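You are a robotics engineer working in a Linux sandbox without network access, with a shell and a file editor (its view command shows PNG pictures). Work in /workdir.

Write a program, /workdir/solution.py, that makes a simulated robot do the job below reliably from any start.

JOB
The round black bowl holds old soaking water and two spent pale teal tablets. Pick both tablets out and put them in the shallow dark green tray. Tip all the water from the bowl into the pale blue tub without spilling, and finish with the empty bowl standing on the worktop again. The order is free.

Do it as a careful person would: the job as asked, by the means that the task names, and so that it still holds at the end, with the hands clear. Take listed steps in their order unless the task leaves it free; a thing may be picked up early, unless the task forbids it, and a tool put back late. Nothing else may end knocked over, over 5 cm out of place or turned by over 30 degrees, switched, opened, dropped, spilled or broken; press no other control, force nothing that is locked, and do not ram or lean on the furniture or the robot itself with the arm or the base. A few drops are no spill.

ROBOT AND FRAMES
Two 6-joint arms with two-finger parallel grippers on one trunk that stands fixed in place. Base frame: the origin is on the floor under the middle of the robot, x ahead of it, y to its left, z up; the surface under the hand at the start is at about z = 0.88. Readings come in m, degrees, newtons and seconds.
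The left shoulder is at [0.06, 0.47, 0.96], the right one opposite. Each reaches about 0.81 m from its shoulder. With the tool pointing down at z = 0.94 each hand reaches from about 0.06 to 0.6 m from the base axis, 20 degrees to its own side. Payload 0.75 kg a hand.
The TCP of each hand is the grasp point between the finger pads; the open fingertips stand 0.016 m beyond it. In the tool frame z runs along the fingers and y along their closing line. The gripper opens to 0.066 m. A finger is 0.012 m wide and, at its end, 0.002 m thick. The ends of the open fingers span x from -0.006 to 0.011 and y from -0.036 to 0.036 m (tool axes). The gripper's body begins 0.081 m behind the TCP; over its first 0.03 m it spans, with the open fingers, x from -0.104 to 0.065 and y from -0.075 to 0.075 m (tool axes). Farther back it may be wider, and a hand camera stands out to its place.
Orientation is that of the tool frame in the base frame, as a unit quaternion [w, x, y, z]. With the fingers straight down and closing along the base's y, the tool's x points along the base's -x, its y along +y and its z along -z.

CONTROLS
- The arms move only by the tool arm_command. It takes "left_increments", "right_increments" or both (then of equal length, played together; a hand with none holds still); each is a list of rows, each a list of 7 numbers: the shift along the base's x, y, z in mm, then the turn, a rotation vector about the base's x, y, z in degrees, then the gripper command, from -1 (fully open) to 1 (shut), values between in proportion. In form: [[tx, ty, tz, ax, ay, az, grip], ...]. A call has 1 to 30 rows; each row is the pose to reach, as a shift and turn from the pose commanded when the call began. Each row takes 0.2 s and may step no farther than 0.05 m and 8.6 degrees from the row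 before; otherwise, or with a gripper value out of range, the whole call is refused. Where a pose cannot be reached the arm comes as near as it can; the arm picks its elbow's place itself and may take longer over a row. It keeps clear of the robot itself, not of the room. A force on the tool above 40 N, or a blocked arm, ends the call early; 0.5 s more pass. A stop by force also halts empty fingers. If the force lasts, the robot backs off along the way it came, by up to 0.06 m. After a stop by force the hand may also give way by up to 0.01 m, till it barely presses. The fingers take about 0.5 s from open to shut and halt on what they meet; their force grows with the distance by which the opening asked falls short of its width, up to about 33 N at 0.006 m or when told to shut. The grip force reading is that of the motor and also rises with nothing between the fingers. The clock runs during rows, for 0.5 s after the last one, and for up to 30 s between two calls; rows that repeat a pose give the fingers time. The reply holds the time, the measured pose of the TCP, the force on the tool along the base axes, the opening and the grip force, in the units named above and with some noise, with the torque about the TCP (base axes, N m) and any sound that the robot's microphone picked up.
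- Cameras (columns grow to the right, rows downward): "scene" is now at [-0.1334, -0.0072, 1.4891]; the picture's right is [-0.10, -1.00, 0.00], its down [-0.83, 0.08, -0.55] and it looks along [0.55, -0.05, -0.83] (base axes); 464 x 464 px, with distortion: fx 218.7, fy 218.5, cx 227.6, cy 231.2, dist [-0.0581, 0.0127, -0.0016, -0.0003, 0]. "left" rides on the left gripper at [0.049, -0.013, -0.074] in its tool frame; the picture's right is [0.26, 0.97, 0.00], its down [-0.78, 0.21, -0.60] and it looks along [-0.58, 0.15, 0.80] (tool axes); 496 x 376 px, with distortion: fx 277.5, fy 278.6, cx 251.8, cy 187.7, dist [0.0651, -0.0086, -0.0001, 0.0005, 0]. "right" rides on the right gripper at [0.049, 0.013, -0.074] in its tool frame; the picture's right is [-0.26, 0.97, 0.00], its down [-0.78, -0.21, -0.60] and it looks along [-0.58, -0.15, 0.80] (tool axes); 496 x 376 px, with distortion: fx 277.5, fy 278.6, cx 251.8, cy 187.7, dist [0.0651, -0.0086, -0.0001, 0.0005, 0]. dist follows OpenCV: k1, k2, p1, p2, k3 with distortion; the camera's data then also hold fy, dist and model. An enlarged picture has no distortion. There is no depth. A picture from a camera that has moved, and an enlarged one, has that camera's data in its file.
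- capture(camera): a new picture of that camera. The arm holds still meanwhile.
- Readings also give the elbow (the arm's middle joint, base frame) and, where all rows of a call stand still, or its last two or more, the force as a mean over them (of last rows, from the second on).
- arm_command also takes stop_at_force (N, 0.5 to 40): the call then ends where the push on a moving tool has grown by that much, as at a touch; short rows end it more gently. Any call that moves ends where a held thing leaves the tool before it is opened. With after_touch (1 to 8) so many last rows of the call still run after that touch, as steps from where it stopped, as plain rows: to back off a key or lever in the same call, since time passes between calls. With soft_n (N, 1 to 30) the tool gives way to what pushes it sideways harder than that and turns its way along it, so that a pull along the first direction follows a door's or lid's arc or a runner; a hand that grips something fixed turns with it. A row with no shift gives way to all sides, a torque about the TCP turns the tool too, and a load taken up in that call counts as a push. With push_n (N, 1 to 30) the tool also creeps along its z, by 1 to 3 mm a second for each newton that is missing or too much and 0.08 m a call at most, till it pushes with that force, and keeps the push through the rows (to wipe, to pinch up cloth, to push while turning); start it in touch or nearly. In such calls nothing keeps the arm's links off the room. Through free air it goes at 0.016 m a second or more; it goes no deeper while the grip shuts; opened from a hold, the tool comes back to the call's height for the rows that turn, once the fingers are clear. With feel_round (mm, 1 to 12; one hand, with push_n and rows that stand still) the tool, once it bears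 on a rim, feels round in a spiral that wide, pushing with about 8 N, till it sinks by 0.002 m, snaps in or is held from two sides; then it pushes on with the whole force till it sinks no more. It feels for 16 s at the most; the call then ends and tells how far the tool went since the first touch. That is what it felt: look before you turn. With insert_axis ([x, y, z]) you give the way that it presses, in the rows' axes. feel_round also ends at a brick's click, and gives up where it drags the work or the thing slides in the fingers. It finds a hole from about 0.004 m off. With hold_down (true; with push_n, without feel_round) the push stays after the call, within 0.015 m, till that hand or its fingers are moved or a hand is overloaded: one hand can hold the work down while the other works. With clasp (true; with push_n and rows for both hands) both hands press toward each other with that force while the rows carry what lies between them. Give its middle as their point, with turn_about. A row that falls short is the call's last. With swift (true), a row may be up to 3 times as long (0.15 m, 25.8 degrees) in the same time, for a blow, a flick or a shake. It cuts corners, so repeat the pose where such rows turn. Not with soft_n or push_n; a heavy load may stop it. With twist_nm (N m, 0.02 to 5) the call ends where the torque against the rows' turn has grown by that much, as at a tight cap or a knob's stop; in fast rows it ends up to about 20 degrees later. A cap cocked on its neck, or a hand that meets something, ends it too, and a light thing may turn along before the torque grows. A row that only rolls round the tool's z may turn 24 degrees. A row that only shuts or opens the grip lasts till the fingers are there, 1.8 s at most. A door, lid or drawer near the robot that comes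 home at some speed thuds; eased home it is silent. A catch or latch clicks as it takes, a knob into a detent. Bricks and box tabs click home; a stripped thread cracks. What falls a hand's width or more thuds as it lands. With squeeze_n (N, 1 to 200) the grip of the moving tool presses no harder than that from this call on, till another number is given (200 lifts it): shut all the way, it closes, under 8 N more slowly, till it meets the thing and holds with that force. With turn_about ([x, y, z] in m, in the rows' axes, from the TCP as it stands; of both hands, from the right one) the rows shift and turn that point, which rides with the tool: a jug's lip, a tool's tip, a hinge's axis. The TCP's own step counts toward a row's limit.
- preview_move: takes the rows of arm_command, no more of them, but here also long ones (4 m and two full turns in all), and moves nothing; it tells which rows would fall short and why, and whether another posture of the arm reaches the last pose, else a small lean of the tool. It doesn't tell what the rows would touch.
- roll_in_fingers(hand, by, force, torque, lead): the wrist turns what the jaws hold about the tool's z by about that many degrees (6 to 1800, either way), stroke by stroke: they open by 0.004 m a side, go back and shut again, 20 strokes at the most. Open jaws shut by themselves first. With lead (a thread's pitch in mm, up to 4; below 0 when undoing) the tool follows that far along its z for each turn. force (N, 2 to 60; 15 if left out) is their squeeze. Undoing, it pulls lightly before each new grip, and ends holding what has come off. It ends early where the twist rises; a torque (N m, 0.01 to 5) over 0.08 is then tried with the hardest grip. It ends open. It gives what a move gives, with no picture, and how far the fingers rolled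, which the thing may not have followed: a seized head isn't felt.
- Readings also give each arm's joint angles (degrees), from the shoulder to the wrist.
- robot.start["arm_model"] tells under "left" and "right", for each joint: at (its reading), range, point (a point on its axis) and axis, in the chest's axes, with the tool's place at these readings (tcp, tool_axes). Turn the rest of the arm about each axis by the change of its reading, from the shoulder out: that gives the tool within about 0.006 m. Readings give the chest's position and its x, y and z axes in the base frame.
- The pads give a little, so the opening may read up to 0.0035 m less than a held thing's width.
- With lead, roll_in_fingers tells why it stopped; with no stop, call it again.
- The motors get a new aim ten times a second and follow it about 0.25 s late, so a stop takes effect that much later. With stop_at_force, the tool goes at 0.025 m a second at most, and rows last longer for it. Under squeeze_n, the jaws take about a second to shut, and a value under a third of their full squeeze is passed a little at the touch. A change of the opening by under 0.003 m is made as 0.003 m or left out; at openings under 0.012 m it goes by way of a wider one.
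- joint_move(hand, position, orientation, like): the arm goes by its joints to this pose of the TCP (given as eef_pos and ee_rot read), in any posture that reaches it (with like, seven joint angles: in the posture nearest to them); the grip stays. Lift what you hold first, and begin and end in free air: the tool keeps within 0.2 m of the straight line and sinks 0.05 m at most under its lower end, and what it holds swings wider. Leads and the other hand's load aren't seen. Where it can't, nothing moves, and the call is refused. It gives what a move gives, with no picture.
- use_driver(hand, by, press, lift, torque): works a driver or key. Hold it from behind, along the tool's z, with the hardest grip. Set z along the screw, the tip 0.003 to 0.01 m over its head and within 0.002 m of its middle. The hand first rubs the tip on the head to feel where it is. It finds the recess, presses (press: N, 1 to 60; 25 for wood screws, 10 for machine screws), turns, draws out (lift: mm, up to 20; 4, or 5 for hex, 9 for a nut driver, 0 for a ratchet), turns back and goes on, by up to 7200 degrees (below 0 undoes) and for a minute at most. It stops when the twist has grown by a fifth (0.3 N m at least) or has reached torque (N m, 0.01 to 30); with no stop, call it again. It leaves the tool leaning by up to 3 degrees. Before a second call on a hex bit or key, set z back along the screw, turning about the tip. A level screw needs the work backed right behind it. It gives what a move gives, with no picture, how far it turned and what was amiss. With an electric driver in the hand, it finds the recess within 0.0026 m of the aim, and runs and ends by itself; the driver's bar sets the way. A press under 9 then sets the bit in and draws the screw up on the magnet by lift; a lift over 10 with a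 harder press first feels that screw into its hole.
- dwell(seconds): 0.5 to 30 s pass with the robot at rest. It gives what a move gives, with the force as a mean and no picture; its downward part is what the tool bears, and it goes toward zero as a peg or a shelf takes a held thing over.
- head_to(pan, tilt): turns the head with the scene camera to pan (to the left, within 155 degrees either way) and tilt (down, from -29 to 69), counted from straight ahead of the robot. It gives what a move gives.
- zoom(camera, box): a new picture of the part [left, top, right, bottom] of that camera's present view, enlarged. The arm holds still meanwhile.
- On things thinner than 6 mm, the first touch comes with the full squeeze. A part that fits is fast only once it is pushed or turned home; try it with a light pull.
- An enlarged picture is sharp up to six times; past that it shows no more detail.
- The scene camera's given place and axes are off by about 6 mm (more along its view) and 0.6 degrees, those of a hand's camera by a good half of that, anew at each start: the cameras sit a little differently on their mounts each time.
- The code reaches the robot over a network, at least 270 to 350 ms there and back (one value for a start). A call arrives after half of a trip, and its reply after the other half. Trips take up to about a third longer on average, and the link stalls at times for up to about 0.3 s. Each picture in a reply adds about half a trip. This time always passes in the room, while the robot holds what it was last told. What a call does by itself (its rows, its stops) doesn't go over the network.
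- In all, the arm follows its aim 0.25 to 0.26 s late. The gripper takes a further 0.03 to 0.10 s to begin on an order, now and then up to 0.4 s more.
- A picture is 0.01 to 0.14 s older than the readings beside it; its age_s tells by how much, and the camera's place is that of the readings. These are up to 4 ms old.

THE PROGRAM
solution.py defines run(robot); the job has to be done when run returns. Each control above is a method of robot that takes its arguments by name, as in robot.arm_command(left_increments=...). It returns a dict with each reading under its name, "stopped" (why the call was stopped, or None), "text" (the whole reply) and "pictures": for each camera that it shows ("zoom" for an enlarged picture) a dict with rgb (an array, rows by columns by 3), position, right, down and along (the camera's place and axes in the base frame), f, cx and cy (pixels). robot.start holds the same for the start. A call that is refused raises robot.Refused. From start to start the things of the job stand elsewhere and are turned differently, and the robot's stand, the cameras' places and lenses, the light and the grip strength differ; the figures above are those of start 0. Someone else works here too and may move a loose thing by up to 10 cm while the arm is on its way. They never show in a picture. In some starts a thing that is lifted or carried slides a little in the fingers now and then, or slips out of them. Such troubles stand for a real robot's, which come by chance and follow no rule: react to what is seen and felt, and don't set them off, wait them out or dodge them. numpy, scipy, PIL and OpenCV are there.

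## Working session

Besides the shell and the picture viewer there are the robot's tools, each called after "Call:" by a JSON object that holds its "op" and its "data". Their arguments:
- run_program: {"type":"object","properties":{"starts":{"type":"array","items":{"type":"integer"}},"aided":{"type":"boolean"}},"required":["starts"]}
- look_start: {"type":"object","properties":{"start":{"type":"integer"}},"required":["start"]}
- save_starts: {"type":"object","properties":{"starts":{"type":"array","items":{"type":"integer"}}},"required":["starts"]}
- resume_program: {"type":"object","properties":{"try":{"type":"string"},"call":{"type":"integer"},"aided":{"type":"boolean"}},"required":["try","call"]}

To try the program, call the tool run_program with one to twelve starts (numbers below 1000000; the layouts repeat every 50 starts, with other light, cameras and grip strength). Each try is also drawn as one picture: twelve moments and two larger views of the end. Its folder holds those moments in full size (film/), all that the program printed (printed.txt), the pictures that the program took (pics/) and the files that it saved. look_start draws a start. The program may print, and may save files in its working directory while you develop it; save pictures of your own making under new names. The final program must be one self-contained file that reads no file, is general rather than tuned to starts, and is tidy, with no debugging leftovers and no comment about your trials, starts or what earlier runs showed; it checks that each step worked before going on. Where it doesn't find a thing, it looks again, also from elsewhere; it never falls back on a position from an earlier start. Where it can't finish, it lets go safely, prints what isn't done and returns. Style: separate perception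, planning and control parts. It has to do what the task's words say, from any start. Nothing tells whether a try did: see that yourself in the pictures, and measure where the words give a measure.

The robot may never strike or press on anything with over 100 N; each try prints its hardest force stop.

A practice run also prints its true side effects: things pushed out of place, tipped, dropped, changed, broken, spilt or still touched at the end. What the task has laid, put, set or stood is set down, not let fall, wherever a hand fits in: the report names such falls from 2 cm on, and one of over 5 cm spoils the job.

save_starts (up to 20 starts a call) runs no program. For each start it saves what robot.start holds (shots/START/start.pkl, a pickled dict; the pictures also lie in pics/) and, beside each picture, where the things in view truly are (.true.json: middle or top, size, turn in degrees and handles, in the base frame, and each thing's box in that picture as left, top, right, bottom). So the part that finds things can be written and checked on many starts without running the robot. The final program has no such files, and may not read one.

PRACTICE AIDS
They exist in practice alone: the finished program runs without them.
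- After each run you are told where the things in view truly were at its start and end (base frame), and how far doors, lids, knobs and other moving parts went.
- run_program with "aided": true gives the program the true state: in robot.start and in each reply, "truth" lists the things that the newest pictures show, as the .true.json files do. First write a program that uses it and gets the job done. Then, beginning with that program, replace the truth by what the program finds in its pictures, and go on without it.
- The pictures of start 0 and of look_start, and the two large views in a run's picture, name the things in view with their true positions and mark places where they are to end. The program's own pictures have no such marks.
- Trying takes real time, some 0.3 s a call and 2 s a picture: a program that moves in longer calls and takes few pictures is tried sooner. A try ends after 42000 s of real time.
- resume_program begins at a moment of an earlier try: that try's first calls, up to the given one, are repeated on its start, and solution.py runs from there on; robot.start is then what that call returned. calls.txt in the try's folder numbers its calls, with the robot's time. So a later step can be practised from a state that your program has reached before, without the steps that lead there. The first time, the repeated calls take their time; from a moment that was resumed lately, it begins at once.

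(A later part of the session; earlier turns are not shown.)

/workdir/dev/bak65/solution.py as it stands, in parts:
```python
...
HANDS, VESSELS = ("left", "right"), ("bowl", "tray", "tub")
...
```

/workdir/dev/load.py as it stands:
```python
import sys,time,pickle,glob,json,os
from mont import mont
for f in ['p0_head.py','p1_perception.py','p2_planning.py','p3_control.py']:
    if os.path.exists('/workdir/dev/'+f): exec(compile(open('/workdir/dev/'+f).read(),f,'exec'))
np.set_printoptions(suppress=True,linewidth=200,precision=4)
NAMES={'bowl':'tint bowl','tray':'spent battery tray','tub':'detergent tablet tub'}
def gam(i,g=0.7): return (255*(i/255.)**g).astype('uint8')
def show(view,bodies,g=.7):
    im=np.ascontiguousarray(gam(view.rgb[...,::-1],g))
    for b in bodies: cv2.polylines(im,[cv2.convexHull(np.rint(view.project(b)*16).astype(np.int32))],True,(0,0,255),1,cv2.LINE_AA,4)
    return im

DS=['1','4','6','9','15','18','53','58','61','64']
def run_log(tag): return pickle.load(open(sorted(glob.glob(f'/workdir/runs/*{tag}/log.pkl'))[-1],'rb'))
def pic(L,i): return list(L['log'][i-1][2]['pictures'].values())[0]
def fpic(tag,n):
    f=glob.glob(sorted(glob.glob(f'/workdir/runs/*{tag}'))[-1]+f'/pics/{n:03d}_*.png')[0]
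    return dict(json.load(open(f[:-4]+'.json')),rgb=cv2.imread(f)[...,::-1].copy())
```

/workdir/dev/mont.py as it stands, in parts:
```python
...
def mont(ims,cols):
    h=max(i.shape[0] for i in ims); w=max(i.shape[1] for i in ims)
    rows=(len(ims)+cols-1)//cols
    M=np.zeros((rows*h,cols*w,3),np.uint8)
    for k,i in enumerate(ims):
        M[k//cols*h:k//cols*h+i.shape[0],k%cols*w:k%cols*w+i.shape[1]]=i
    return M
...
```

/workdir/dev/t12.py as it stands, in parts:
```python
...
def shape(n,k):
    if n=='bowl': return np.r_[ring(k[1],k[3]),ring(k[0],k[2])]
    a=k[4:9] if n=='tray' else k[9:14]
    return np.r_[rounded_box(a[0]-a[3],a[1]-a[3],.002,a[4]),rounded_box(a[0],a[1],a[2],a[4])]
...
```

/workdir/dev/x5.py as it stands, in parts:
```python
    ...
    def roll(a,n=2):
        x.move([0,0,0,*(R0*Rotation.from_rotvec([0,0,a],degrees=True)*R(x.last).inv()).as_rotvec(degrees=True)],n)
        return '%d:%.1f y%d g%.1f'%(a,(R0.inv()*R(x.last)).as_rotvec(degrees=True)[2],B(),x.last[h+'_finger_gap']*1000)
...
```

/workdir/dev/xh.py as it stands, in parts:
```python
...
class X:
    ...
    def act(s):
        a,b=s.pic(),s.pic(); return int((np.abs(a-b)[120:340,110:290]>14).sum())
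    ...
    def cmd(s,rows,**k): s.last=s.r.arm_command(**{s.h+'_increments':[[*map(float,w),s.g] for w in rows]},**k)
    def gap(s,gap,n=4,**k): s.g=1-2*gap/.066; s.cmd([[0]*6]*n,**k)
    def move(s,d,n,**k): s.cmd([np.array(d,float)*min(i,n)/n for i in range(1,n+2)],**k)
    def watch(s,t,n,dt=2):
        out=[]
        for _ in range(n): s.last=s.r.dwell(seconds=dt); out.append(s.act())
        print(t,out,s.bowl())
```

Call:
{"op": "resume_program", "data": {"try": "067_start46", "call": 151, "aided": true}}

```text
start 46: the program ran to its end; ended at 254 s after 32 calls; force stops 0; side effects: spilled 20 ml or g; tint bowl is still touched; something was spilt; cleaning tablet was let fall 4 cm into its place; picture: runs/069_start46/film.png
truly, at the start (base frame, m): cleaning tablet middle [0.329, 0.124, 0.888], turned 12.0 degrees; spent battery tray middle [0.453, 0.114, 0.895], turned -6.0 degrees; cleaning tablet middle [0.297, 0.118, 0.888], turned 12.0 degrees; tint bowl middle [0.313, 0.121, 0.91], turned 12.0 degrees; detergent tablet tub middle [0.377, -0.062, 0.897], turned -49.0 degrees; brush cup middle [0.398, -0.53, 0.928], turned 0.0 degrees; powder brush middle [0.37, -0.65, 0.888], turned 0.0 degrees; powder brush middle [0.37, -0.685, 0.888], turned 0.0 degrees; comb middle [0.533, -0.45, 0.883], turned -90.0 degrees; press-on nail holder middle [0.528, 0.28, 0.894], turned -90.0 degrees; press-on nail holder middle [0.583, 0.28, 0.894], turned -90.0 degrees; hair dryer middle [0.66, -0.632, 0.922], turned -90.0 degrees
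truly, at the end (base frame, m): cleaning tablet middle [0.466, 0.134, 0.887], turned 57.0 degrees; spent battery tray middle [0.453, 0.114, 0.895], turned -6.0 degrees; cleaning tablet middle [0.447, 0.114, 0.887], turned 12.0 degrees; tint bowl middle [0.312, 0.122, 0.938], turned 10.0 degrees; detergent tablet tub middle [0.377, -0.062, 0.897], turned -49.0 degrees; press-on nail holder middle [0.528, 0.28, 0.894], turned -90.0 degrees; press-on nail holder middle [0.583, 0.28, 0.894], turned -90.0 degrees; nail lamp start button middle [0.543, 0.415, 0.968], slid to -0.0 (shut 0.0, open 0.003); powder compact lid middle [0.653, 0.03, 0.895], turned to -0.0 degrees (shut 0.0, open 125.0); powder compact middle [0.653, 0.03, 0.885], turned -82.0 degrees; heated hair brush middle [0.548, -0.18, 0.901], turned -90.0 degrees; heat mat middle [0.548, -0.18, 0.881], turned -90.0 degrees; nail lamp middle [0.573, 0.46, 0.922], turned -90.0 degrees; nail polish cap middle [0.546, 0.615, 0.936], turned -63.0 degrees; nail polish bottle middle [0.546, 0.615, 0.905], turned -63.0 degrees; nail polish cap middle [0.558, 0.66, 0.936], turned -72.0 degrees
truly, parts that move: nail lamp start button slides from 0 (shut) to 3 (open) mm: -0 at the start, -0 to -0 on the way, -0 at the end; powder compact lid turns from 0 (shut) to 125 (open) degrees: -0 at the start, -0 to -0 on the way, -0 at the end
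lifted act 133 ([0.312, 0.121, 0.932], 10.0, 1) gap 0.0022 F 33.2 [-3.0, -9.0, -8.0] 
air [5, 5, 0, 8, 13, 478, 308, 0, 0, 0] ([0.312, 0.122, 0.937], 10.0, 1)
```

```bash
cd /workdir/dev; python - <<'E'
from load import *
fs=sorted(glob.glob('/workdir/runs/069_start46/pics/*zoom.png')); print(len(fs)); ims=[]
fs=fs[-22:]
for f in fs[:2]+fs[2::2]:
    im=gam(cv2.imread(f),.55); im=cv2.resize(im,None,fx=380/im.shape[1],fy=380/im.shape[1]); cv2.putText(im,os.path.basename(f)[:3],(5,25),0,.9,(0,255,255),2); ims.append(im)
cv2.imwrite('v.png',mont(ims,4))
E
```

```text
22
```

View /workdir/dev/v.png

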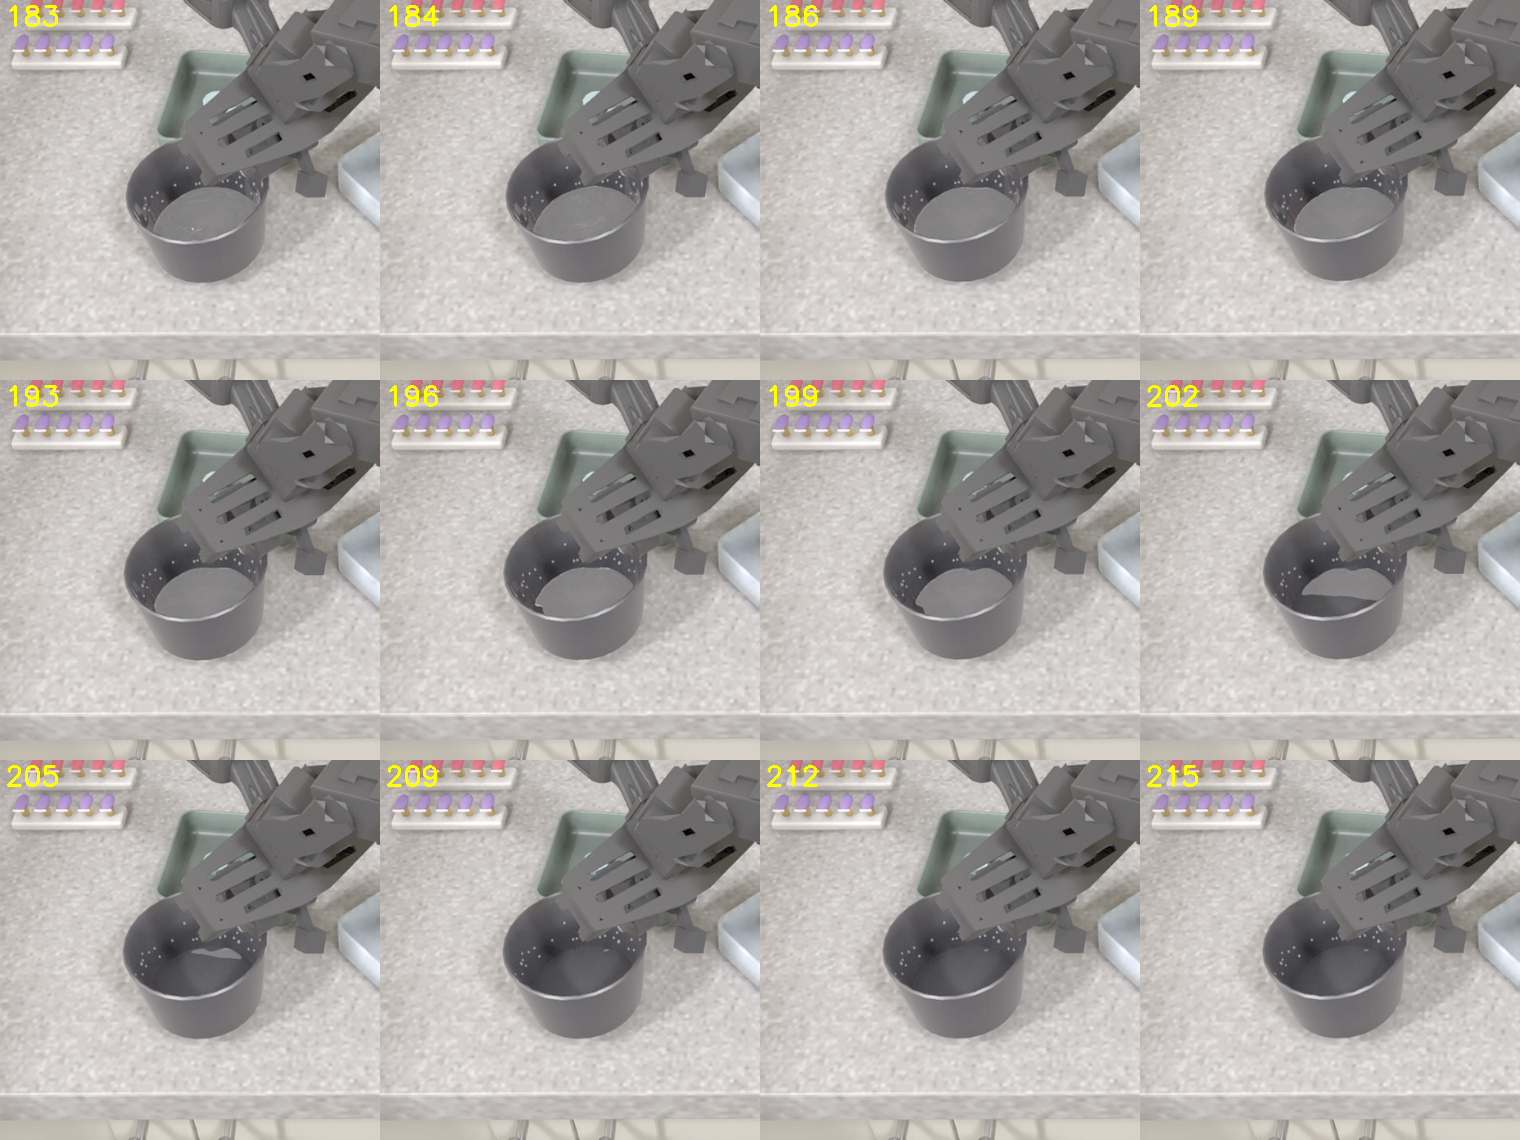

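```bash
cd /workdir/dev; python - <<'E'
from load import *
fs=sorted(glob.glob('/workdir/runs/069_start46/pics/*zoom.png')); ims=[]
A=(cv2.imread(fs[0]).astype('float32')+cv2.imread(fs[1]))/2
for i in (2,4,6,8,12,20):
    B=(cv2.imread(fs[i]).astype('float32')+cv2.imread(fs[i+1]))/2
    im=np.clip(128+8*cv2.GaussianBlur(B-A,(0,0),1),0,255).astype('uint8'); cv2.putText(im,os.path.basename(fs[i])[:3],(5,25),0,.9,(0,255,255),2); ims.append(im)
A=fpic('067_start46',137)['rgb'][...,::-1].astype('float32')
for n in (187,193,250):
    B=fpic('067_start46',n)['rgb'][...,::-1].astype('float32'); d=np.clip(128+8*cv2.GaussianBlur(B-A,(0,0),.7),0,255).astype('uint8')
    im=cv2.resize(d[180:420,40:280],(464,464)); cv2.putText(im,'067:%d'%n,(5,25),0,.9,(0,255,255),2); ims.append(im)
cv2.imwrite('v.png',mont(ims,3))
E
```

```text
(no output)
```

View /workdir/dev/v.png

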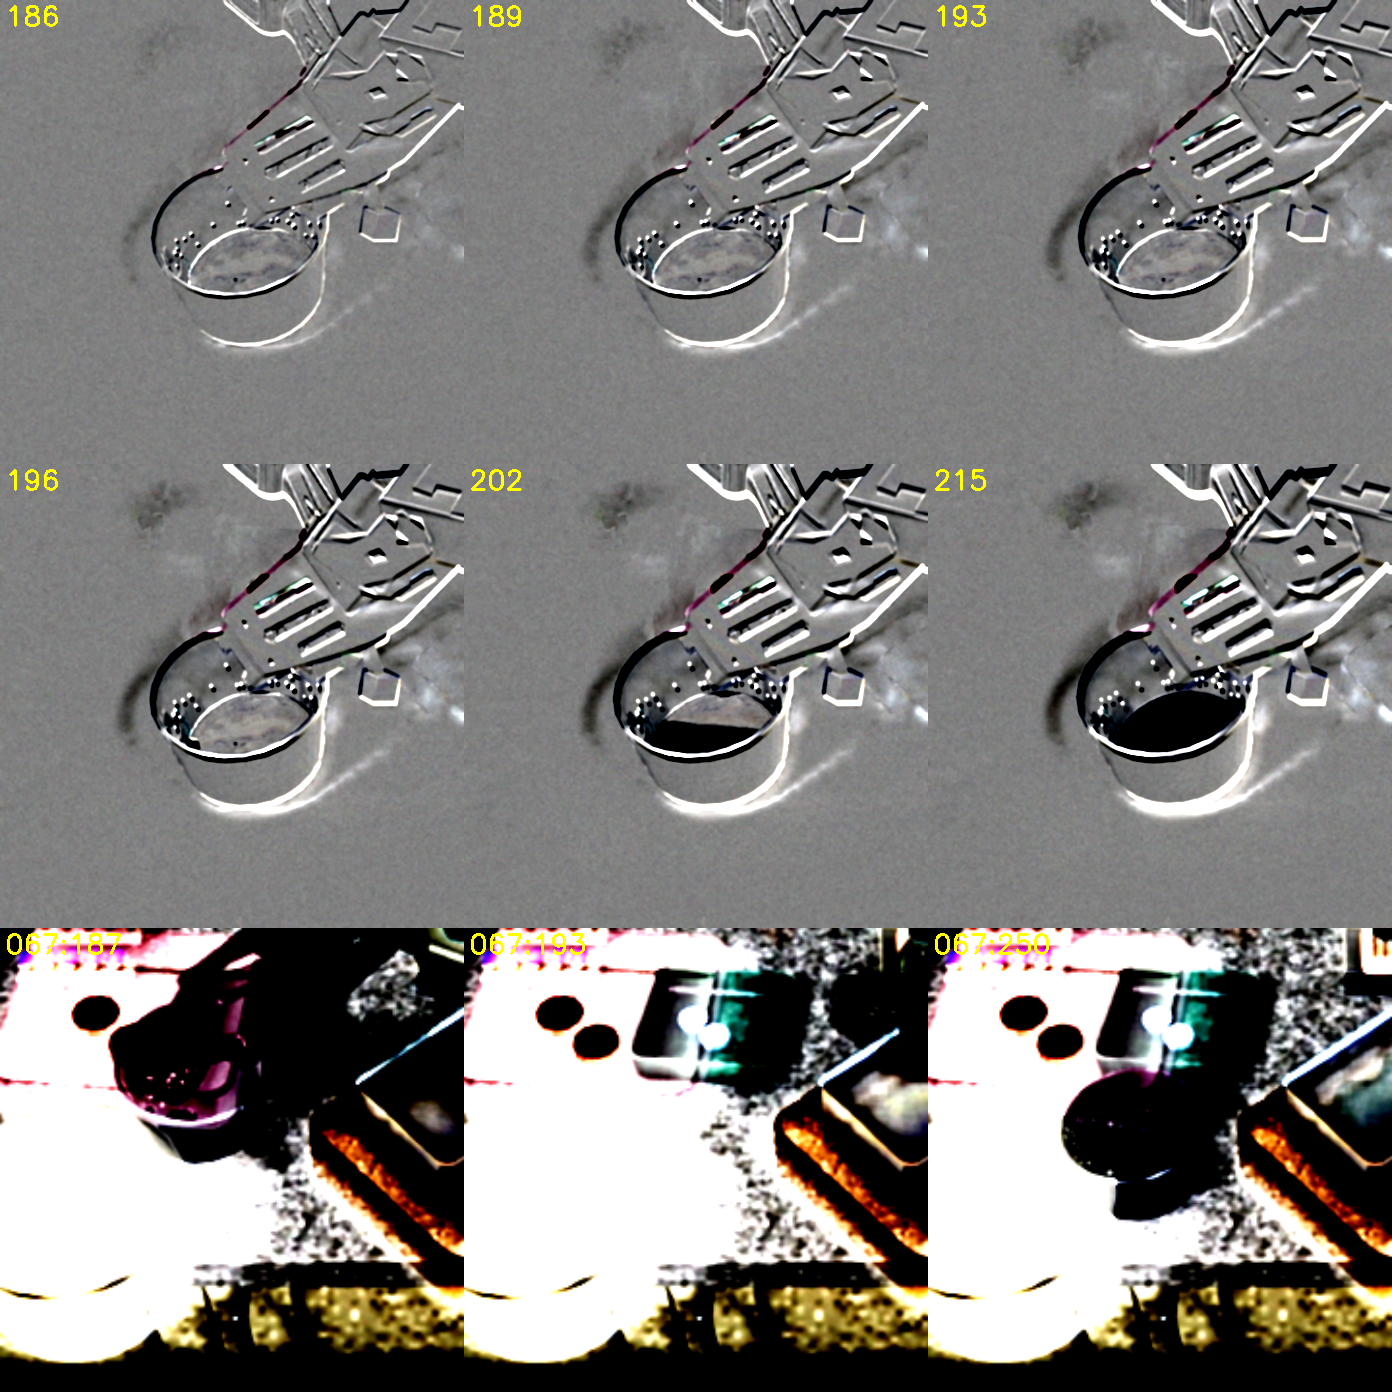

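```bash
cd /workdir/dev; python - <<'E'
from load import *
fs=sorted(glob.glob('/workdir/runs/069_start46/pics/*zoom.png')); ims=[]
def edge(col,lo,hi,sign):
    g=sign*np.gradient(ndimage.gaussian_filter1d(col,1))[lo:hi]; k=g[1:-1].argmax()+1
    return lo+k+.5*(g[k-1]-g[k+1])/(g[k-1]-2*g[k]+g[k+1])
for f in fs[::2]:
    im=cv2.imread(f).astype('float32').mean(-1)
    print(os.path.basename(f)[:3],'water far edge %.1f'%edge(im[:,258:268].mean(1),218,245,1),'near rim %.1f'%edge(im[:,232:246].mean(1),284,305,-1),'foot %.1f'%edge(im[:,240:255].mean(1),325,355,1))
print([(n,round(fpic('067_start46',n)['f'])) for n in (135,136,137,151,187)])
A=fpic('067_start46',136)['rgb'][...,::-1].astype('float32')
crop=lambda d:cv2.resize(d[180:420,40:280],(464,464))
ims=[crop(A.astype('uint8'))]+[crop(fpic('067_start46',n)['rgb'][...,::-1].copy()) for n in (193,250)]
for n in (187,193,250):
    B=fpic('067_start46',n)['rgb'][...,::-1].astype('float32'); d=B-A; d=np.clip(128+8*(cv2.GaussianBlur(d,(0,0),.7)-cv2.GaussianBlur(d,(0,0),12)),0,255).astype('uint8')
    im=crop(d); cv2.putText(im,'067:%d'%n,(5,25),0,.9,(0,255,255),2); ims.append(im)
cv2.imwrite('v.png',mont(ims,3))
E
```

```text
183 water far edge 228.0 near rim 297.1 foot 344.9
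186 water far edge 228.7 near rim 295.9 foot 343.4
189 water far edge 228.8 near rim 294.9 foot 342.4
193 water far edge 229.0 near rim 294.0 foot 341.7
196 water far edge 228.9 near rim 293.4 foot 341.1
199 water far edge 231.8 near rim 292.9 foot 340.7
202 water far edge 231.8 near rim 292.4 foot 340.3
205 water far edge 232.3 near rim 292.1 foot 340.0
209 water far edge 226.8 near rim 291.8 foot 339.7
212 water far edge 226.6 near rim 291.5 foot 339.4
215 water far edge 226.0 near rim 291.2 foot 339.2
[(135, 1511), (136, 503), (137, 852), (151, 503), (187, 503)]
```

View /workdir/dev/v.png

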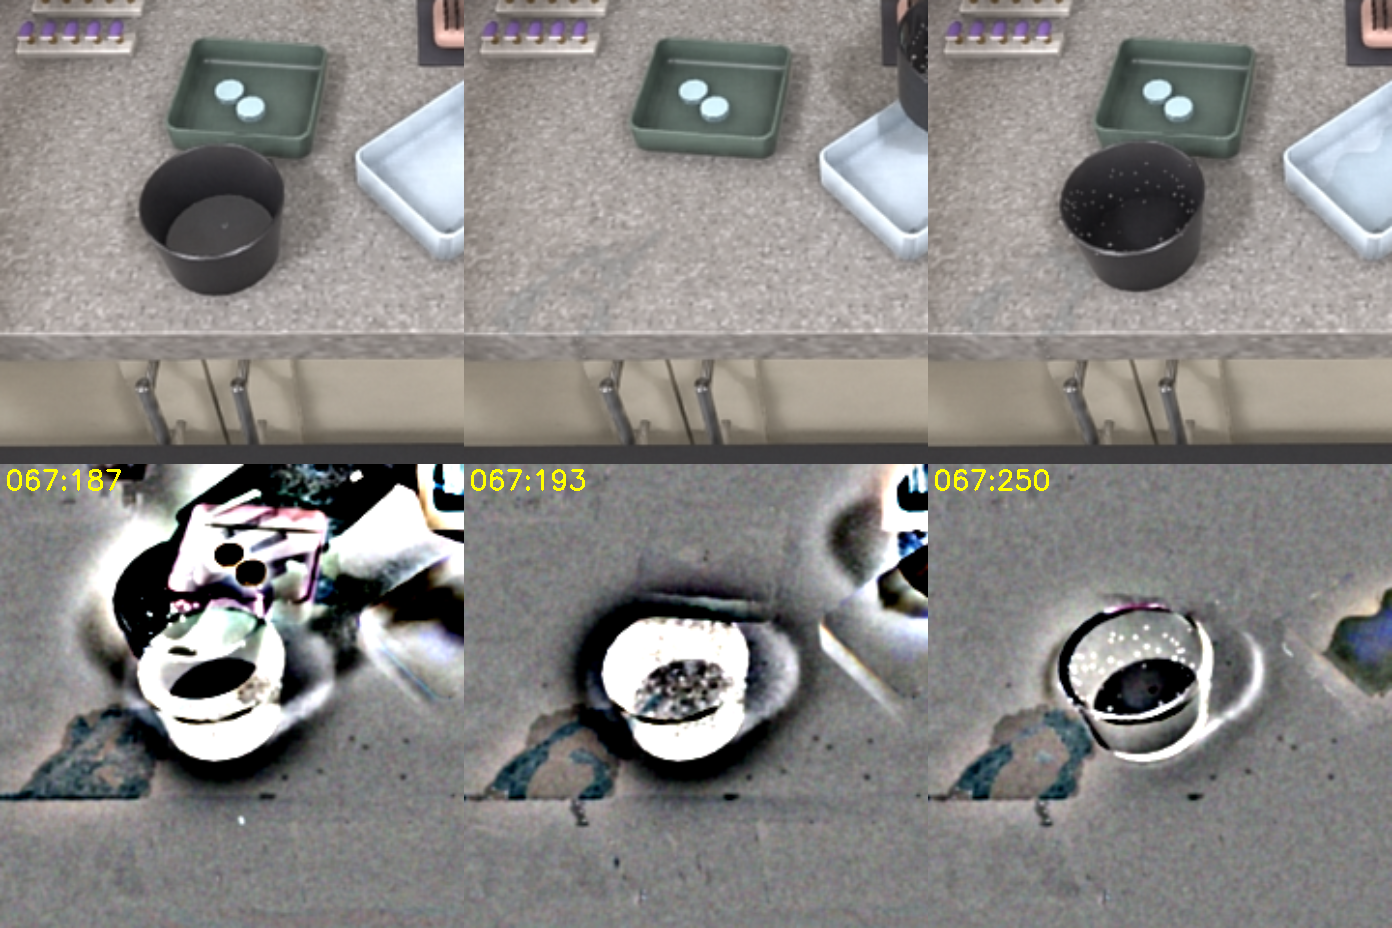

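```bash
cd /workdir/dev
cat > t86.py <<'E'
# creep of the TCP during the settling dwell
from load import *
for d in sorted(glob.glob('/workdir/runs/0[2-9]*_start*')):
    tag=os.path.basename(d)
    if not os.path.exists(d+'/log.pkl') or tag[:3] not in sys.argv[1:]: continue
    G=run_log(tag)['log']; B=lambda o:next((t for t in o.get('truth',[]) if t['name']=='tint bowl'),None)
    for i,(n,k,o) in enumerate(G):
        if n=='dwell' and k['seconds']>4:
            h=min(HANDS,key=lambda h:o[h+'_finger_gap']); p=lambda j:np.array(G[j][2][h+'_eef_pos'])*1000
            print('%-13s'%tag,h[0],'steps',[(round(G[j][1][h+'_increments'][-1][2]),round(p(j)[2]-p(j-1)[2])) for j in range(i-3,i)],'creep',(p(i)-p(i-1)).round(1),'Fz',G[i-1][2][h+'_force'][2],o[h+'_force'][2],[B(G[j][2]) and B(G[j][2])['centre'][2] for j in (i-1,i)])
E
python t86.py 053 064
cat > x8.py <<'E'
BOX=[150,210,228,288]
def run(robot):
    x=X(robot); x.g=1.0; z=lambda:round(x.last['right_eef_pos'][2]*1000,1)
    print(z()); x.cmd([[0,0,-2,0,0,0]]*2); print(z()); x.show('eased'); x.watch('air',10,1); print(z())
    x.move([0,0,50,0,0,0],5); x.show('up')
E
cat xh.py x8.py > ../solution.py
```

```text
053_start100  r steps [(35, 22), (13, 2), (11, 11)] creep [-1.1  0.7  4.8] Fz -3.8 -2.7 [0.948, 0.953]
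053_start104  l steps [(0, 0), (35, 20), (15, 14)] creep [ 1.5 -1.   5.5] Fz -11.2 -4.6 [0.945, 0.951]
053_start104  r steps [(35, 24), (11, 1), (10, 4)] creep [1.1 0.5 6.9] Fz -9.6 -3.1 [0.939, 0.946]
053_start128  r steps [(0, 0), (35, 22), (13, 7)] creep [0.5 0.  3.3] Fz -3.0 -1.7 [0.939, 0.943]
053_start28   r steps [(35, 21), (14, 1), (13, 12)] creep [1.2 0.7 7.8] Fz -9.4 -4.5 [0.944, 0.952]
053_start56   r steps [(0, 0), (35, 22), (13, 7)] creep [0.9 0.7 4.7] Fz -8.2 -2.6 [0.94, 0.944]
053_start78   r steps [(35, 22), (13, 4), (9, 7)] creep [0.5 0.  4.9] Fz -2.2 -2.8 [0.944, 0.949]
064_start110  r steps [(35, 17), (18, 5), (13, 11)] creep [-0.2  0.5  8.2] Fz -9.7 -3.8 [0.946, 0.955]
064_start154  l steps [(0, 0), (35, 17), (18, 18)] creep [ 1.3 -1.3  4.8] Fz -10.3 -4.4 [0.944, 0.949]
064_start154  r steps [(13, 4), (9, 2), (7, 10)] creep [ 0.1 -0.8  5. ] Fz -1.2 -2.1 [0.952, 0.957]
064_start17   r steps [(0, 0), (35, 25), (11, 6)] creep [-0.2  0.7  6.1] Fz -4.9 -2.9 [0.94, 0.947]
064_start172  r steps [(35, 22), (13, 4), (9, 8)] creep [-1.1 -0.3  3.4] Fz 0.3 -1.6 [0.945, 0.949]
064_start178  r steps [(0, 0), (35, 20), (15, 10)] creep [0.4 0.4 3.3] Fz -2.4 -2.4 [0.939, 0.943]
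064_start66   r steps [(35, 17), (18, 7), (11, 14)] creep [ 0.1 -0.9  3.8] Fz 0.9 -2.2 [0.95, 0.953]
```

Call:
{"op": "resume_program", "data": {"try": "067_start46", "call": 151, "aided": true}}

```text
start 46: the program ran to its end; ended at 258 s after 36 calls; force stops 0; side effects: tint bowl is still touched; cleaning tablet was let fall 4 cm into its place; picture: runs/070_start46/film.png
truly, at the start (base frame, m): cleaning tablet middle [0.329, 0.124, 0.888], turned 12.0 degrees; spent battery tray middle [0.453, 0.114, 0.895], turned -6.0 degrees; cleaning tablet middle [0.297, 0.118, 0.888], turned 12.0 degrees; tint bowl middle [0.313, 0.121, 0.91], turned 12.0 degrees; detergent tablet tub middle [0.377, -0.062, 0.897], turned -49.0 degrees; brush cup middle [0.398, -0.53, 0.928], turned 0.0 degrees; powder brush middle [0.37, -0.65, 0.888], turned 0.0 degrees; powder brush middle [0.37, -0.685, 0.888], turned 0.0 degrees; comb middle [0.533, -0.45, 0.883], turned -90.0 degrees; press-on nail holder middle [0.528, 0.28, 0.894], turned -90.0 degrees; press-on nail holder middle [0.583, 0.28, 0.894], turned -90.0 degrees; hair dryer middle [0.66, -0.632, 0.922], turned -90.0 degrees
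truly, at the end (base frame, m): cleaning tablet middle [0.466, 0.134, 0.887], turned 57.0 degrees; spent battery tray middle [0.453, 0.114, 0.895], turned -6.0 degrees; cleaning tablet middle [0.447, 0.114, 0.887], turned 12.0 degrees; tint bowl middle [0.313, 0.123, 0.981], turned 10.0 degrees; detergent tablet tub middle [0.377, -0.062, 0.897], turned -49.0 degrees; press-on nail holder middle [0.528, 0.28, 0.894], turned -90.0 degrees; nail lamp start button middle [0.543, 0.415, 0.968], slid to -0.0 (shut 0.0, open 0.003); press-on nail holder middle [0.583, 0.28, 0.894], turned -90.0 degrees; powder compact lid middle [0.653, 0.03, 0.895], turned to -0.0 degrees (shut 0.0, open 125.0); powder compact middle [0.653, 0.03, 0.885], turned -82.0 degrees; heated hair brush middle [0.548, -0.18, 0.901], turned -90.0 degrees; nail lamp middle [0.573, 0.46, 0.922], turned -90.0 degrees; nail polish cap middle [0.546, 0.615, 0.936], turned -63.0 degrees; nail polish bottle middle [0.546, 0.615, 0.905], turned -63.0 degrees; nail polish cap middle [0.558, 0.66, 0.936], turned -72.0 degrees; nail polish cap middle [0.546, 0.705, 0.936], turned -81.0 degrees
truly, parts that move: nail lamp start button slides from 0 (shut) to 3 (open) mm: -0 at the start, -0 to -0 on the way, -0 at the end; powder compact lid turns from 0 (shut) to 125 (open) degrees: -0 at the start, -0 to -0 on the way, -0 at the end
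952.7
953.1
eased act 10 ([0.312, 0.121, 0.932], 10.0, 1) gap 0.0022 F 33.3 [-2.0, -5.0, -5.0] 
air [1, 0, 0, 0, 0, 0, 0, 0, 2, 0] ([0.312, 0.123, 0.936], 10.0, 1)
957.3
up act 19 ([0.313, 0.123, 0.981], 10.0, 1) gap 0.0022 F 33.5 [-5.0, -8.0, -7.0]
```

```bash
cd /workdir/dev; cat > t87.py <<'E'
from load import *
fs=sorted(glob.glob(glob.glob(f'/workdir/runs/{sys.argv[1]}_*')[0]+'/pics/*zoom.png')); print(len(fs)); ims=[]
for f in fs[::2]:
    im=gam(cv2.imread(f),.55)[100:360,110:370]; im=cv2.resize(im,(300,300)); cv2.putText(im,os.path.basename(f)[:3],(5,25),0,.9,(0,255,255),2); ims.append(im)
cv2.imwrite('v.png',mont(ims,6))
E
python t87.py 070
```

```text
24
```

View /workdir/dev/v.png

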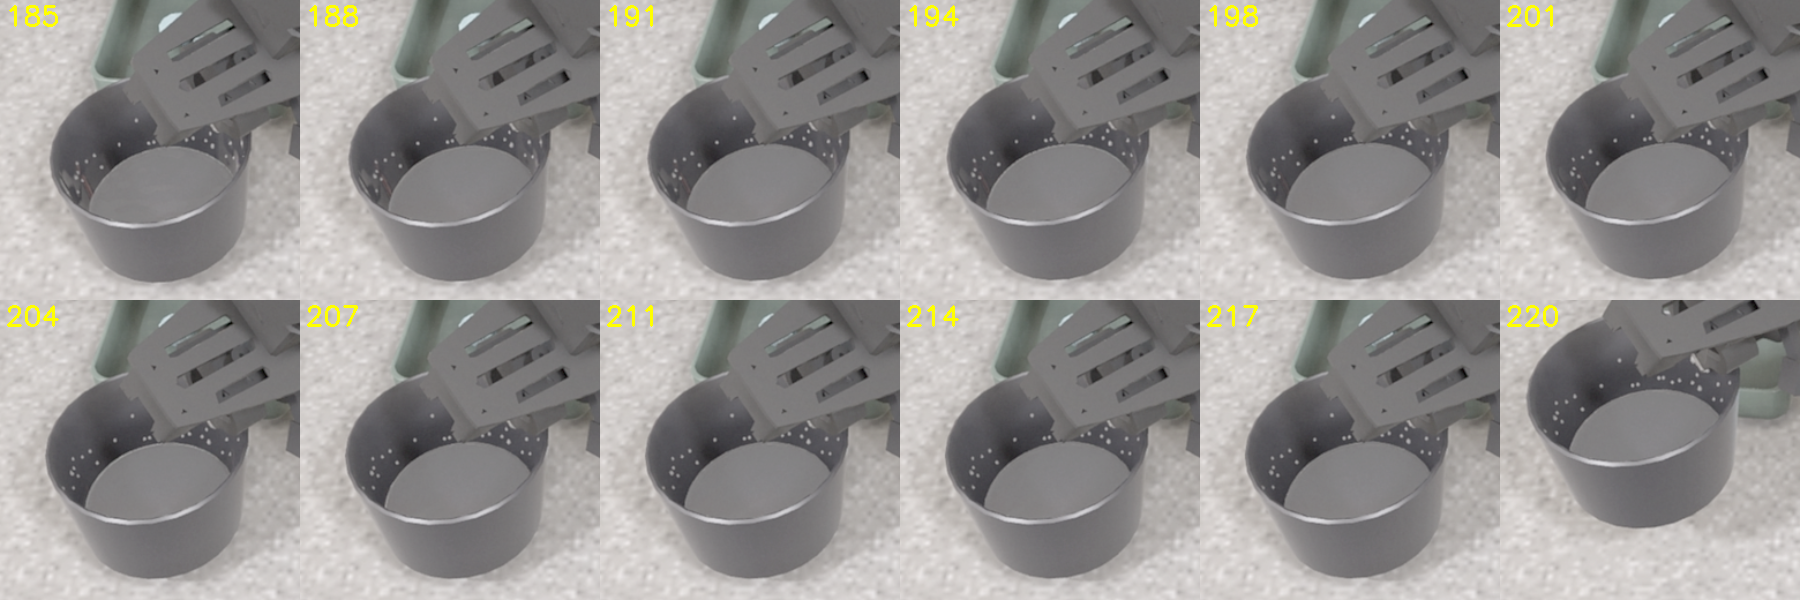

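```bash
cd /workdir/dev
cat > x9.py <<'E'
BOX=[150,210,228,288]
def run(robot):
    x=X(robot); x.g=1.0; z=lambda:x.last['right_eef_pos'][2]*1000
    def steady(first,gain):
        z0=z(); back=first; out=[]
        for _ in range(5):
            h=z(); x.cmd([[0,0,-back,0,0,0]]*11); back=np.clip(gain*(z()-h),-6,6); out.append(round(z()-z0,1))
        print(first,gain,out,x.act())
    x.show('lifted'); x.watch('air',1,1)
    steady(8,5)
    for first,gain in ((8,5),(10,5),(0,6),(10,0)):
        x.move([0,0,35,0,0,0],5); x.move([0,0,12,0,0,0],2); steady(first,gain); x.move([0,0,-45,0,0,0],6); x.show('down')
E
cat xh.py x9.py > ../solution.py
```

```text
(no output)
```

Call:
{"op": "resume_program", "data": {"try": "067_start46", "call": 151, "aided": true}}

```text
start 46: the program ran to its end; ended at 335 s after 60 calls; force stops 0; side effects: tint bowl is still touched; tint bowl does not stay where it was left; cleaning tablet was let fall 4 cm into its place; picture: runs/071_start46/film.png
truly, at the start (base frame, m): cleaning tablet middle [0.329, 0.124, 0.888], turned 12.0 degrees; spent battery tray middle [0.453, 0.114, 0.895], turned -6.0 degrees; cleaning tablet middle [0.297, 0.118, 0.888], turned 12.0 degrees; tint bowl middle [0.313, 0.121, 0.91], turned 12.0 degrees; detergent tablet tub middle [0.377, -0.062, 0.897], turned -49.0 degrees; brush cup middle [0.398, -0.53, 0.928], turned 0.0 degrees; powder brush middle [0.37, -0.65, 0.888], turned 0.0 degrees; powder brush middle [0.37, -0.685, 0.888], turned 0.0 degrees; comb middle [0.533, -0.45, 0.883], turned -90.0 degrees; press-on nail holder middle [0.528, 0.28, 0.894], turned -90.0 degrees; press-on nail holder middle [0.583, 0.28, 0.894], turned -90.0 degrees; hair dryer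 middle [0.66, -0.632, 0.922], turned -90.0 degrees
truly, at the end (base frame, m): cleaning tablet middle [0.466, 0.134, 0.887], turned 57.0 degrees; spent battery tray middle [0.453, 0.114, 0.895], turned -6.0 degrees; cleaning tablet middle [0.447, 0.114, 0.887], turned 12.0 degrees; tint bowl middle [0.313, 0.126, 0.919], turned 9.0 degrees; detergent tablet tub middle [0.377, -0.062, 0.897], turned -49.0 degrees; press-on nail holder middle [0.528, 0.28, 0.894], turned -90.0 degrees; press-on nail holder middle [0.583, 0.28, 0.894], turned -90.0 degrees; nail lamp start button middle [0.543, 0.415, 0.968], slid to -0.0 (shut 0.0, open 0.003); powder compact lid middle [0.653, 0.03, 0.895], turned to -0.0 degrees (shut 0.0, open 125.0); powder compact middle [0.653, 0.03, 0.885], turned -82.0 degrees; heated hair brush middle [0.548, -0.18, 0.901], turned -90.0 degrees; heat mat middle [0.548, -0.18, 0.881], turned -90.0 degrees; nail lamp middle [0.573, 0.46, 0.922], turned -90.0 degrees; nail polish cap middle [0.546, 0.615, 0.936], turned -63.0 degrees; nail polish bottle middle [0.546, 0.615, 0.905], turned -63.0 degrees; nail polish cap middle [0.558, 0.66, 0.936], turned -72.0 degrees
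truly, parts that move: nail lamp start button slides from 0 (shut) to 3 (open) mm: -0 at the start, -0 to -0 on the way, -0 at the end; powder compact lid turns from 0 (shut) to 125 (open) degrees: -0 at the start, -0 to -0 on the way, -0 at the end
lifted act 124 ([0.312, 0.121, 0.932], 10.0, 1) gap 0.0022 F 33.2 [-3.0, -9.0, -8.0] 
air [4] ([0.312, 0.121, 0.933], 10.0, 1)
8 5 [-0.8, -1.0, 1.1, -0.5, 0.9] 0
8 5 [-3.0, -0.3, -2.2, 0.6, -2.5] 1
down act 9 ([0.313, 0.123, 0.935], 10.0, 1) gap 0.0022 F 33.2 [5.0, 10.0, 3.0] 
10 5 [-6.6, -3.9, -6.6, -3.6, -5.2] 0
down act 4 ([0.312, 0.123, 0.93], 10.0, 1) gap 0.0022 F 33.4 [5.0, 9.0, 4.0] 
0 6 [1.3, -1.1, 0.2, -1.5, 2.0] 21
down act 30 ([0.312, 0.124, 0.927], 9.0, 2) gap 0.0022 F 33.2 [4.0, 10.0, 4.0] 
10 0 [-4.6, -4.9, -5.1, -5.2, -5.3] 0
down act 283 ([0.313, 0.126, 0.919], 9.0, 4) gap 0.0022 F 32.3 [3.0, 4.0, 5.0]
```

```bash
cd /workdir/dev
cat > x10.py <<'E'
BOX=[150,210,228,288]
def run(robot):
    x=X(robot); x.g=1.0; rng=np.random.default_rng(1); h='right'
    R=lambda r:Rotation.from_quat(np.roll(r[h+'_ee_rot'],-1)); P=lambda:np.array(x.last[h+'_eef_pos']); p0,R0=P()-[0,0,.022],R(x.last)
    B=lambda:[t for t in x.last['truth'] if 'bowl' in t['name']][0]
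    row=lambda p,Rg:[*(p-P())*1000,*(Rg*R(x.last).inv()).as_rotvec(degrees=True)]
    def settle():
        p,Rg,z0,out=P()-[0,0,.006],R(x.last),P()[2],[]
        for _ in range(5): x.cmd([row(p,Rg)]*11); out.append(round((P()[2]-z0)*1000,1))
        return ' '.join(map(str,out))
    print(x.act(),settle(),x.act()); Rg=R0
    for i in range(14):
        for _ in range(20):
            e=B()['centre'][2]-.910-.0008*B()['tilt']
            if e<.0012: break
            x.move(row(np.r_[p0[:2],P()[2]-np.clip(.4*e,.003,.008)],Rg),1)
        for g in (.0064,.0097,.013): x.gap(g)
        Rg=R0*Rotation.from_rotvec([0,0,rng.uniform(3,6)*(-1)**i],degrees=True); x.move(row(p0,Rg),3)
        for g in (.0097,.0064): x.gap(g)
        y=B()['yaw']
        for g in (.0031,0): x.gap(g)
        if x.last[h+'_finger_force']<12: x.gap(.0097); x.gap(0); print('stuck',end=' ')
        y=B()['yaw']-y; goal=P()+[0,0,.035]; a=x.act(); Rg=R(x.last)
        for _ in range(4):
            x.move(row(goal,Rg),int(np.linalg.norm(goal-P())/.008)+1)
            if np.linalg.norm(goal-P())<.006: break
        print('turn',y,'act',a,'|',settle(),'| act',x.act(),flush=True)
    x.move([0,0,40,0,0,0],4); robot.dwell(seconds=2); x.act()
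E
cat xh.py x10.py > ../solution.py
```

```text
(no output)
```

Call:
{"op": "resume_program", "data": {"try": "067_start46", "call": 151, "aided": true}}

```text
start 46: the program ran to its end; ended at 890 s after 397 calls; force stops 0; side effects: spilled 17 ml or g; tint bowl is still touched; something was spilt; cleaning tablet was let fall 4 cm into its place; picture: runs/072_start46/film.png
truly, at the start (base frame, m): cleaning tablet middle [0.329, 0.124, 0.888], turned 12.0 degrees; spent battery tray middle [0.453, 0.114, 0.895], turned -6.0 degrees; cleaning tablet middle [0.297, 0.118, 0.888], turned 12.0 degrees; tint bowl middle [0.313, 0.121, 0.91], turned 12.0 degrees; detergent tablet tub middle [0.377, -0.062, 0.897], turned -49.0 degrees; brush cup middle [0.398, -0.53, 0.928], turned 0.0 degrees; powder brush middle [0.37, -0.65, 0.888], turned 0.0 degrees; powder brush middle [0.37, -0.685, 0.888], turned 0.0 degrees; comb middle [0.533, -0.45, 0.883], turned -90.0 degrees; press-on nail holder middle [0.528, 0.28, 0.894], turned -90.0 degrees; press-on nail holder middle [0.583, 0.28, 0.894], turned -90.0 degrees; hair dryer middle [0.66, -0.632, 0.922], turned -90.0 degrees
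truly, at the end (base frame, m): cleaning tablet middle [0.466, 0.134, 0.887], turned 57.0 degrees; spent battery tray middle [0.453, 0.114, 0.895], turned -6.0 degrees; cleaning tablet middle [0.447, 0.114, 0.887], turned 12.0 degrees; tint bowl middle [0.313, 0.117, 0.983], turned 14.0 degrees; detergent tablet tub middle [0.377, -0.062, 0.897], turned -49.0 degrees; press-on nail holder middle [0.528, 0.28, 0.894], turned -90.0 degrees; nail lamp start button middle [0.543, 0.415, 0.968], slid to -0.0 (shut 0.0, open 0.003); press-on nail holder middle [0.583, 0.28, 0.894], turned -90.0 degrees; powder compact lid middle [0.653, 0.03, 0.895], turned to -0.0 degrees (shut 0.0, open 125.0); powder compact middle [0.653, 0.03, 0.885], turned -82.0 degrees; heated hair brush middle [0.548, -0.18, 0.901], turned -90.0 degrees; nail lamp middle [0.573, 0.46, 0.922], turned -90.0 degrees; nail polish cap middle [0.546, 0.615, 0.936], turned -63.0 degrees; nail polish bottle middle [0.546, 0.615, 0.905], turned -63.0 degrees; nail polish cap middle [0.558, 0.66, 0.936], turned -72.0 degrees; nail polish cap middle [0.546, 0.705, 0.936], turned -81.0 degrees
truly, parts that move: nail lamp start button slides from 0 (shut) to 3 (open) mm: -0 at the start, -0 to -0 on the way, -0 at the end; powder compact lid turns from 0 (shut) to 125 (open) degrees: -0 at the start, -0 to -0 on the way, -0 at the end
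124 1.3 -3.9 -4.2 -4.5 -4.4 0
turn -5.0 act 579 | -4.2 -3.1 -2.2 -1.6 -1.6 | act 1414
turn 3.0 act 1322 | -4.2 -3.4 -2.5 -2.2 -2.2 | act 3487
turn -12.0 act 3440 | -4.2 -2.9 -1.5 -0.2 -0.5 | act 1336
stuck turn 1.0 act 1 | -1.1 -4.0 -1.9 -0.4 1.5 | act 2
turn -1.0 act 1 | -2.4 -5.3 -4.5 2.2 2.6 | act 0
turn 0.0 act 9 | -3.7 -2.8 -0.3 0.7 1.0 | act 0
turn -3.0 act 18 | -1.7 -4.4 -4.6 -2.4 -1.3 | act 1
turn -6.0 act 0 | -4.2 -3.1 -1.7 0.6 2.2 | act 0
turn -5.0 act 0 | -1.6 -5.3 -4.8 1.4 1.4 | act 3
turn -9.0 act 1 | -0.9 -3.7 -3.2 -2.1 -1.0 | act 24
turn -9.0 act 3 | -2.9 -3.8 -3.0 -4.2 -1.9 | act 27
turn 2.0 act 1 | -3.2 -3.4 -4.5 -3.5 0.2 | act 14
turn -6.0 act 0 | -2.7 -1.7 -3.9 -3.5 -1.7 | act 5
stuck turn -5.0 act 1 | -3.6 -3.3 -3.6 -2.5 -1.5 | act 6
```

```bash
cd /workdir/dev; cp bak65/solution.py ../solution.py; python t87.py 072
```

```text
62
```

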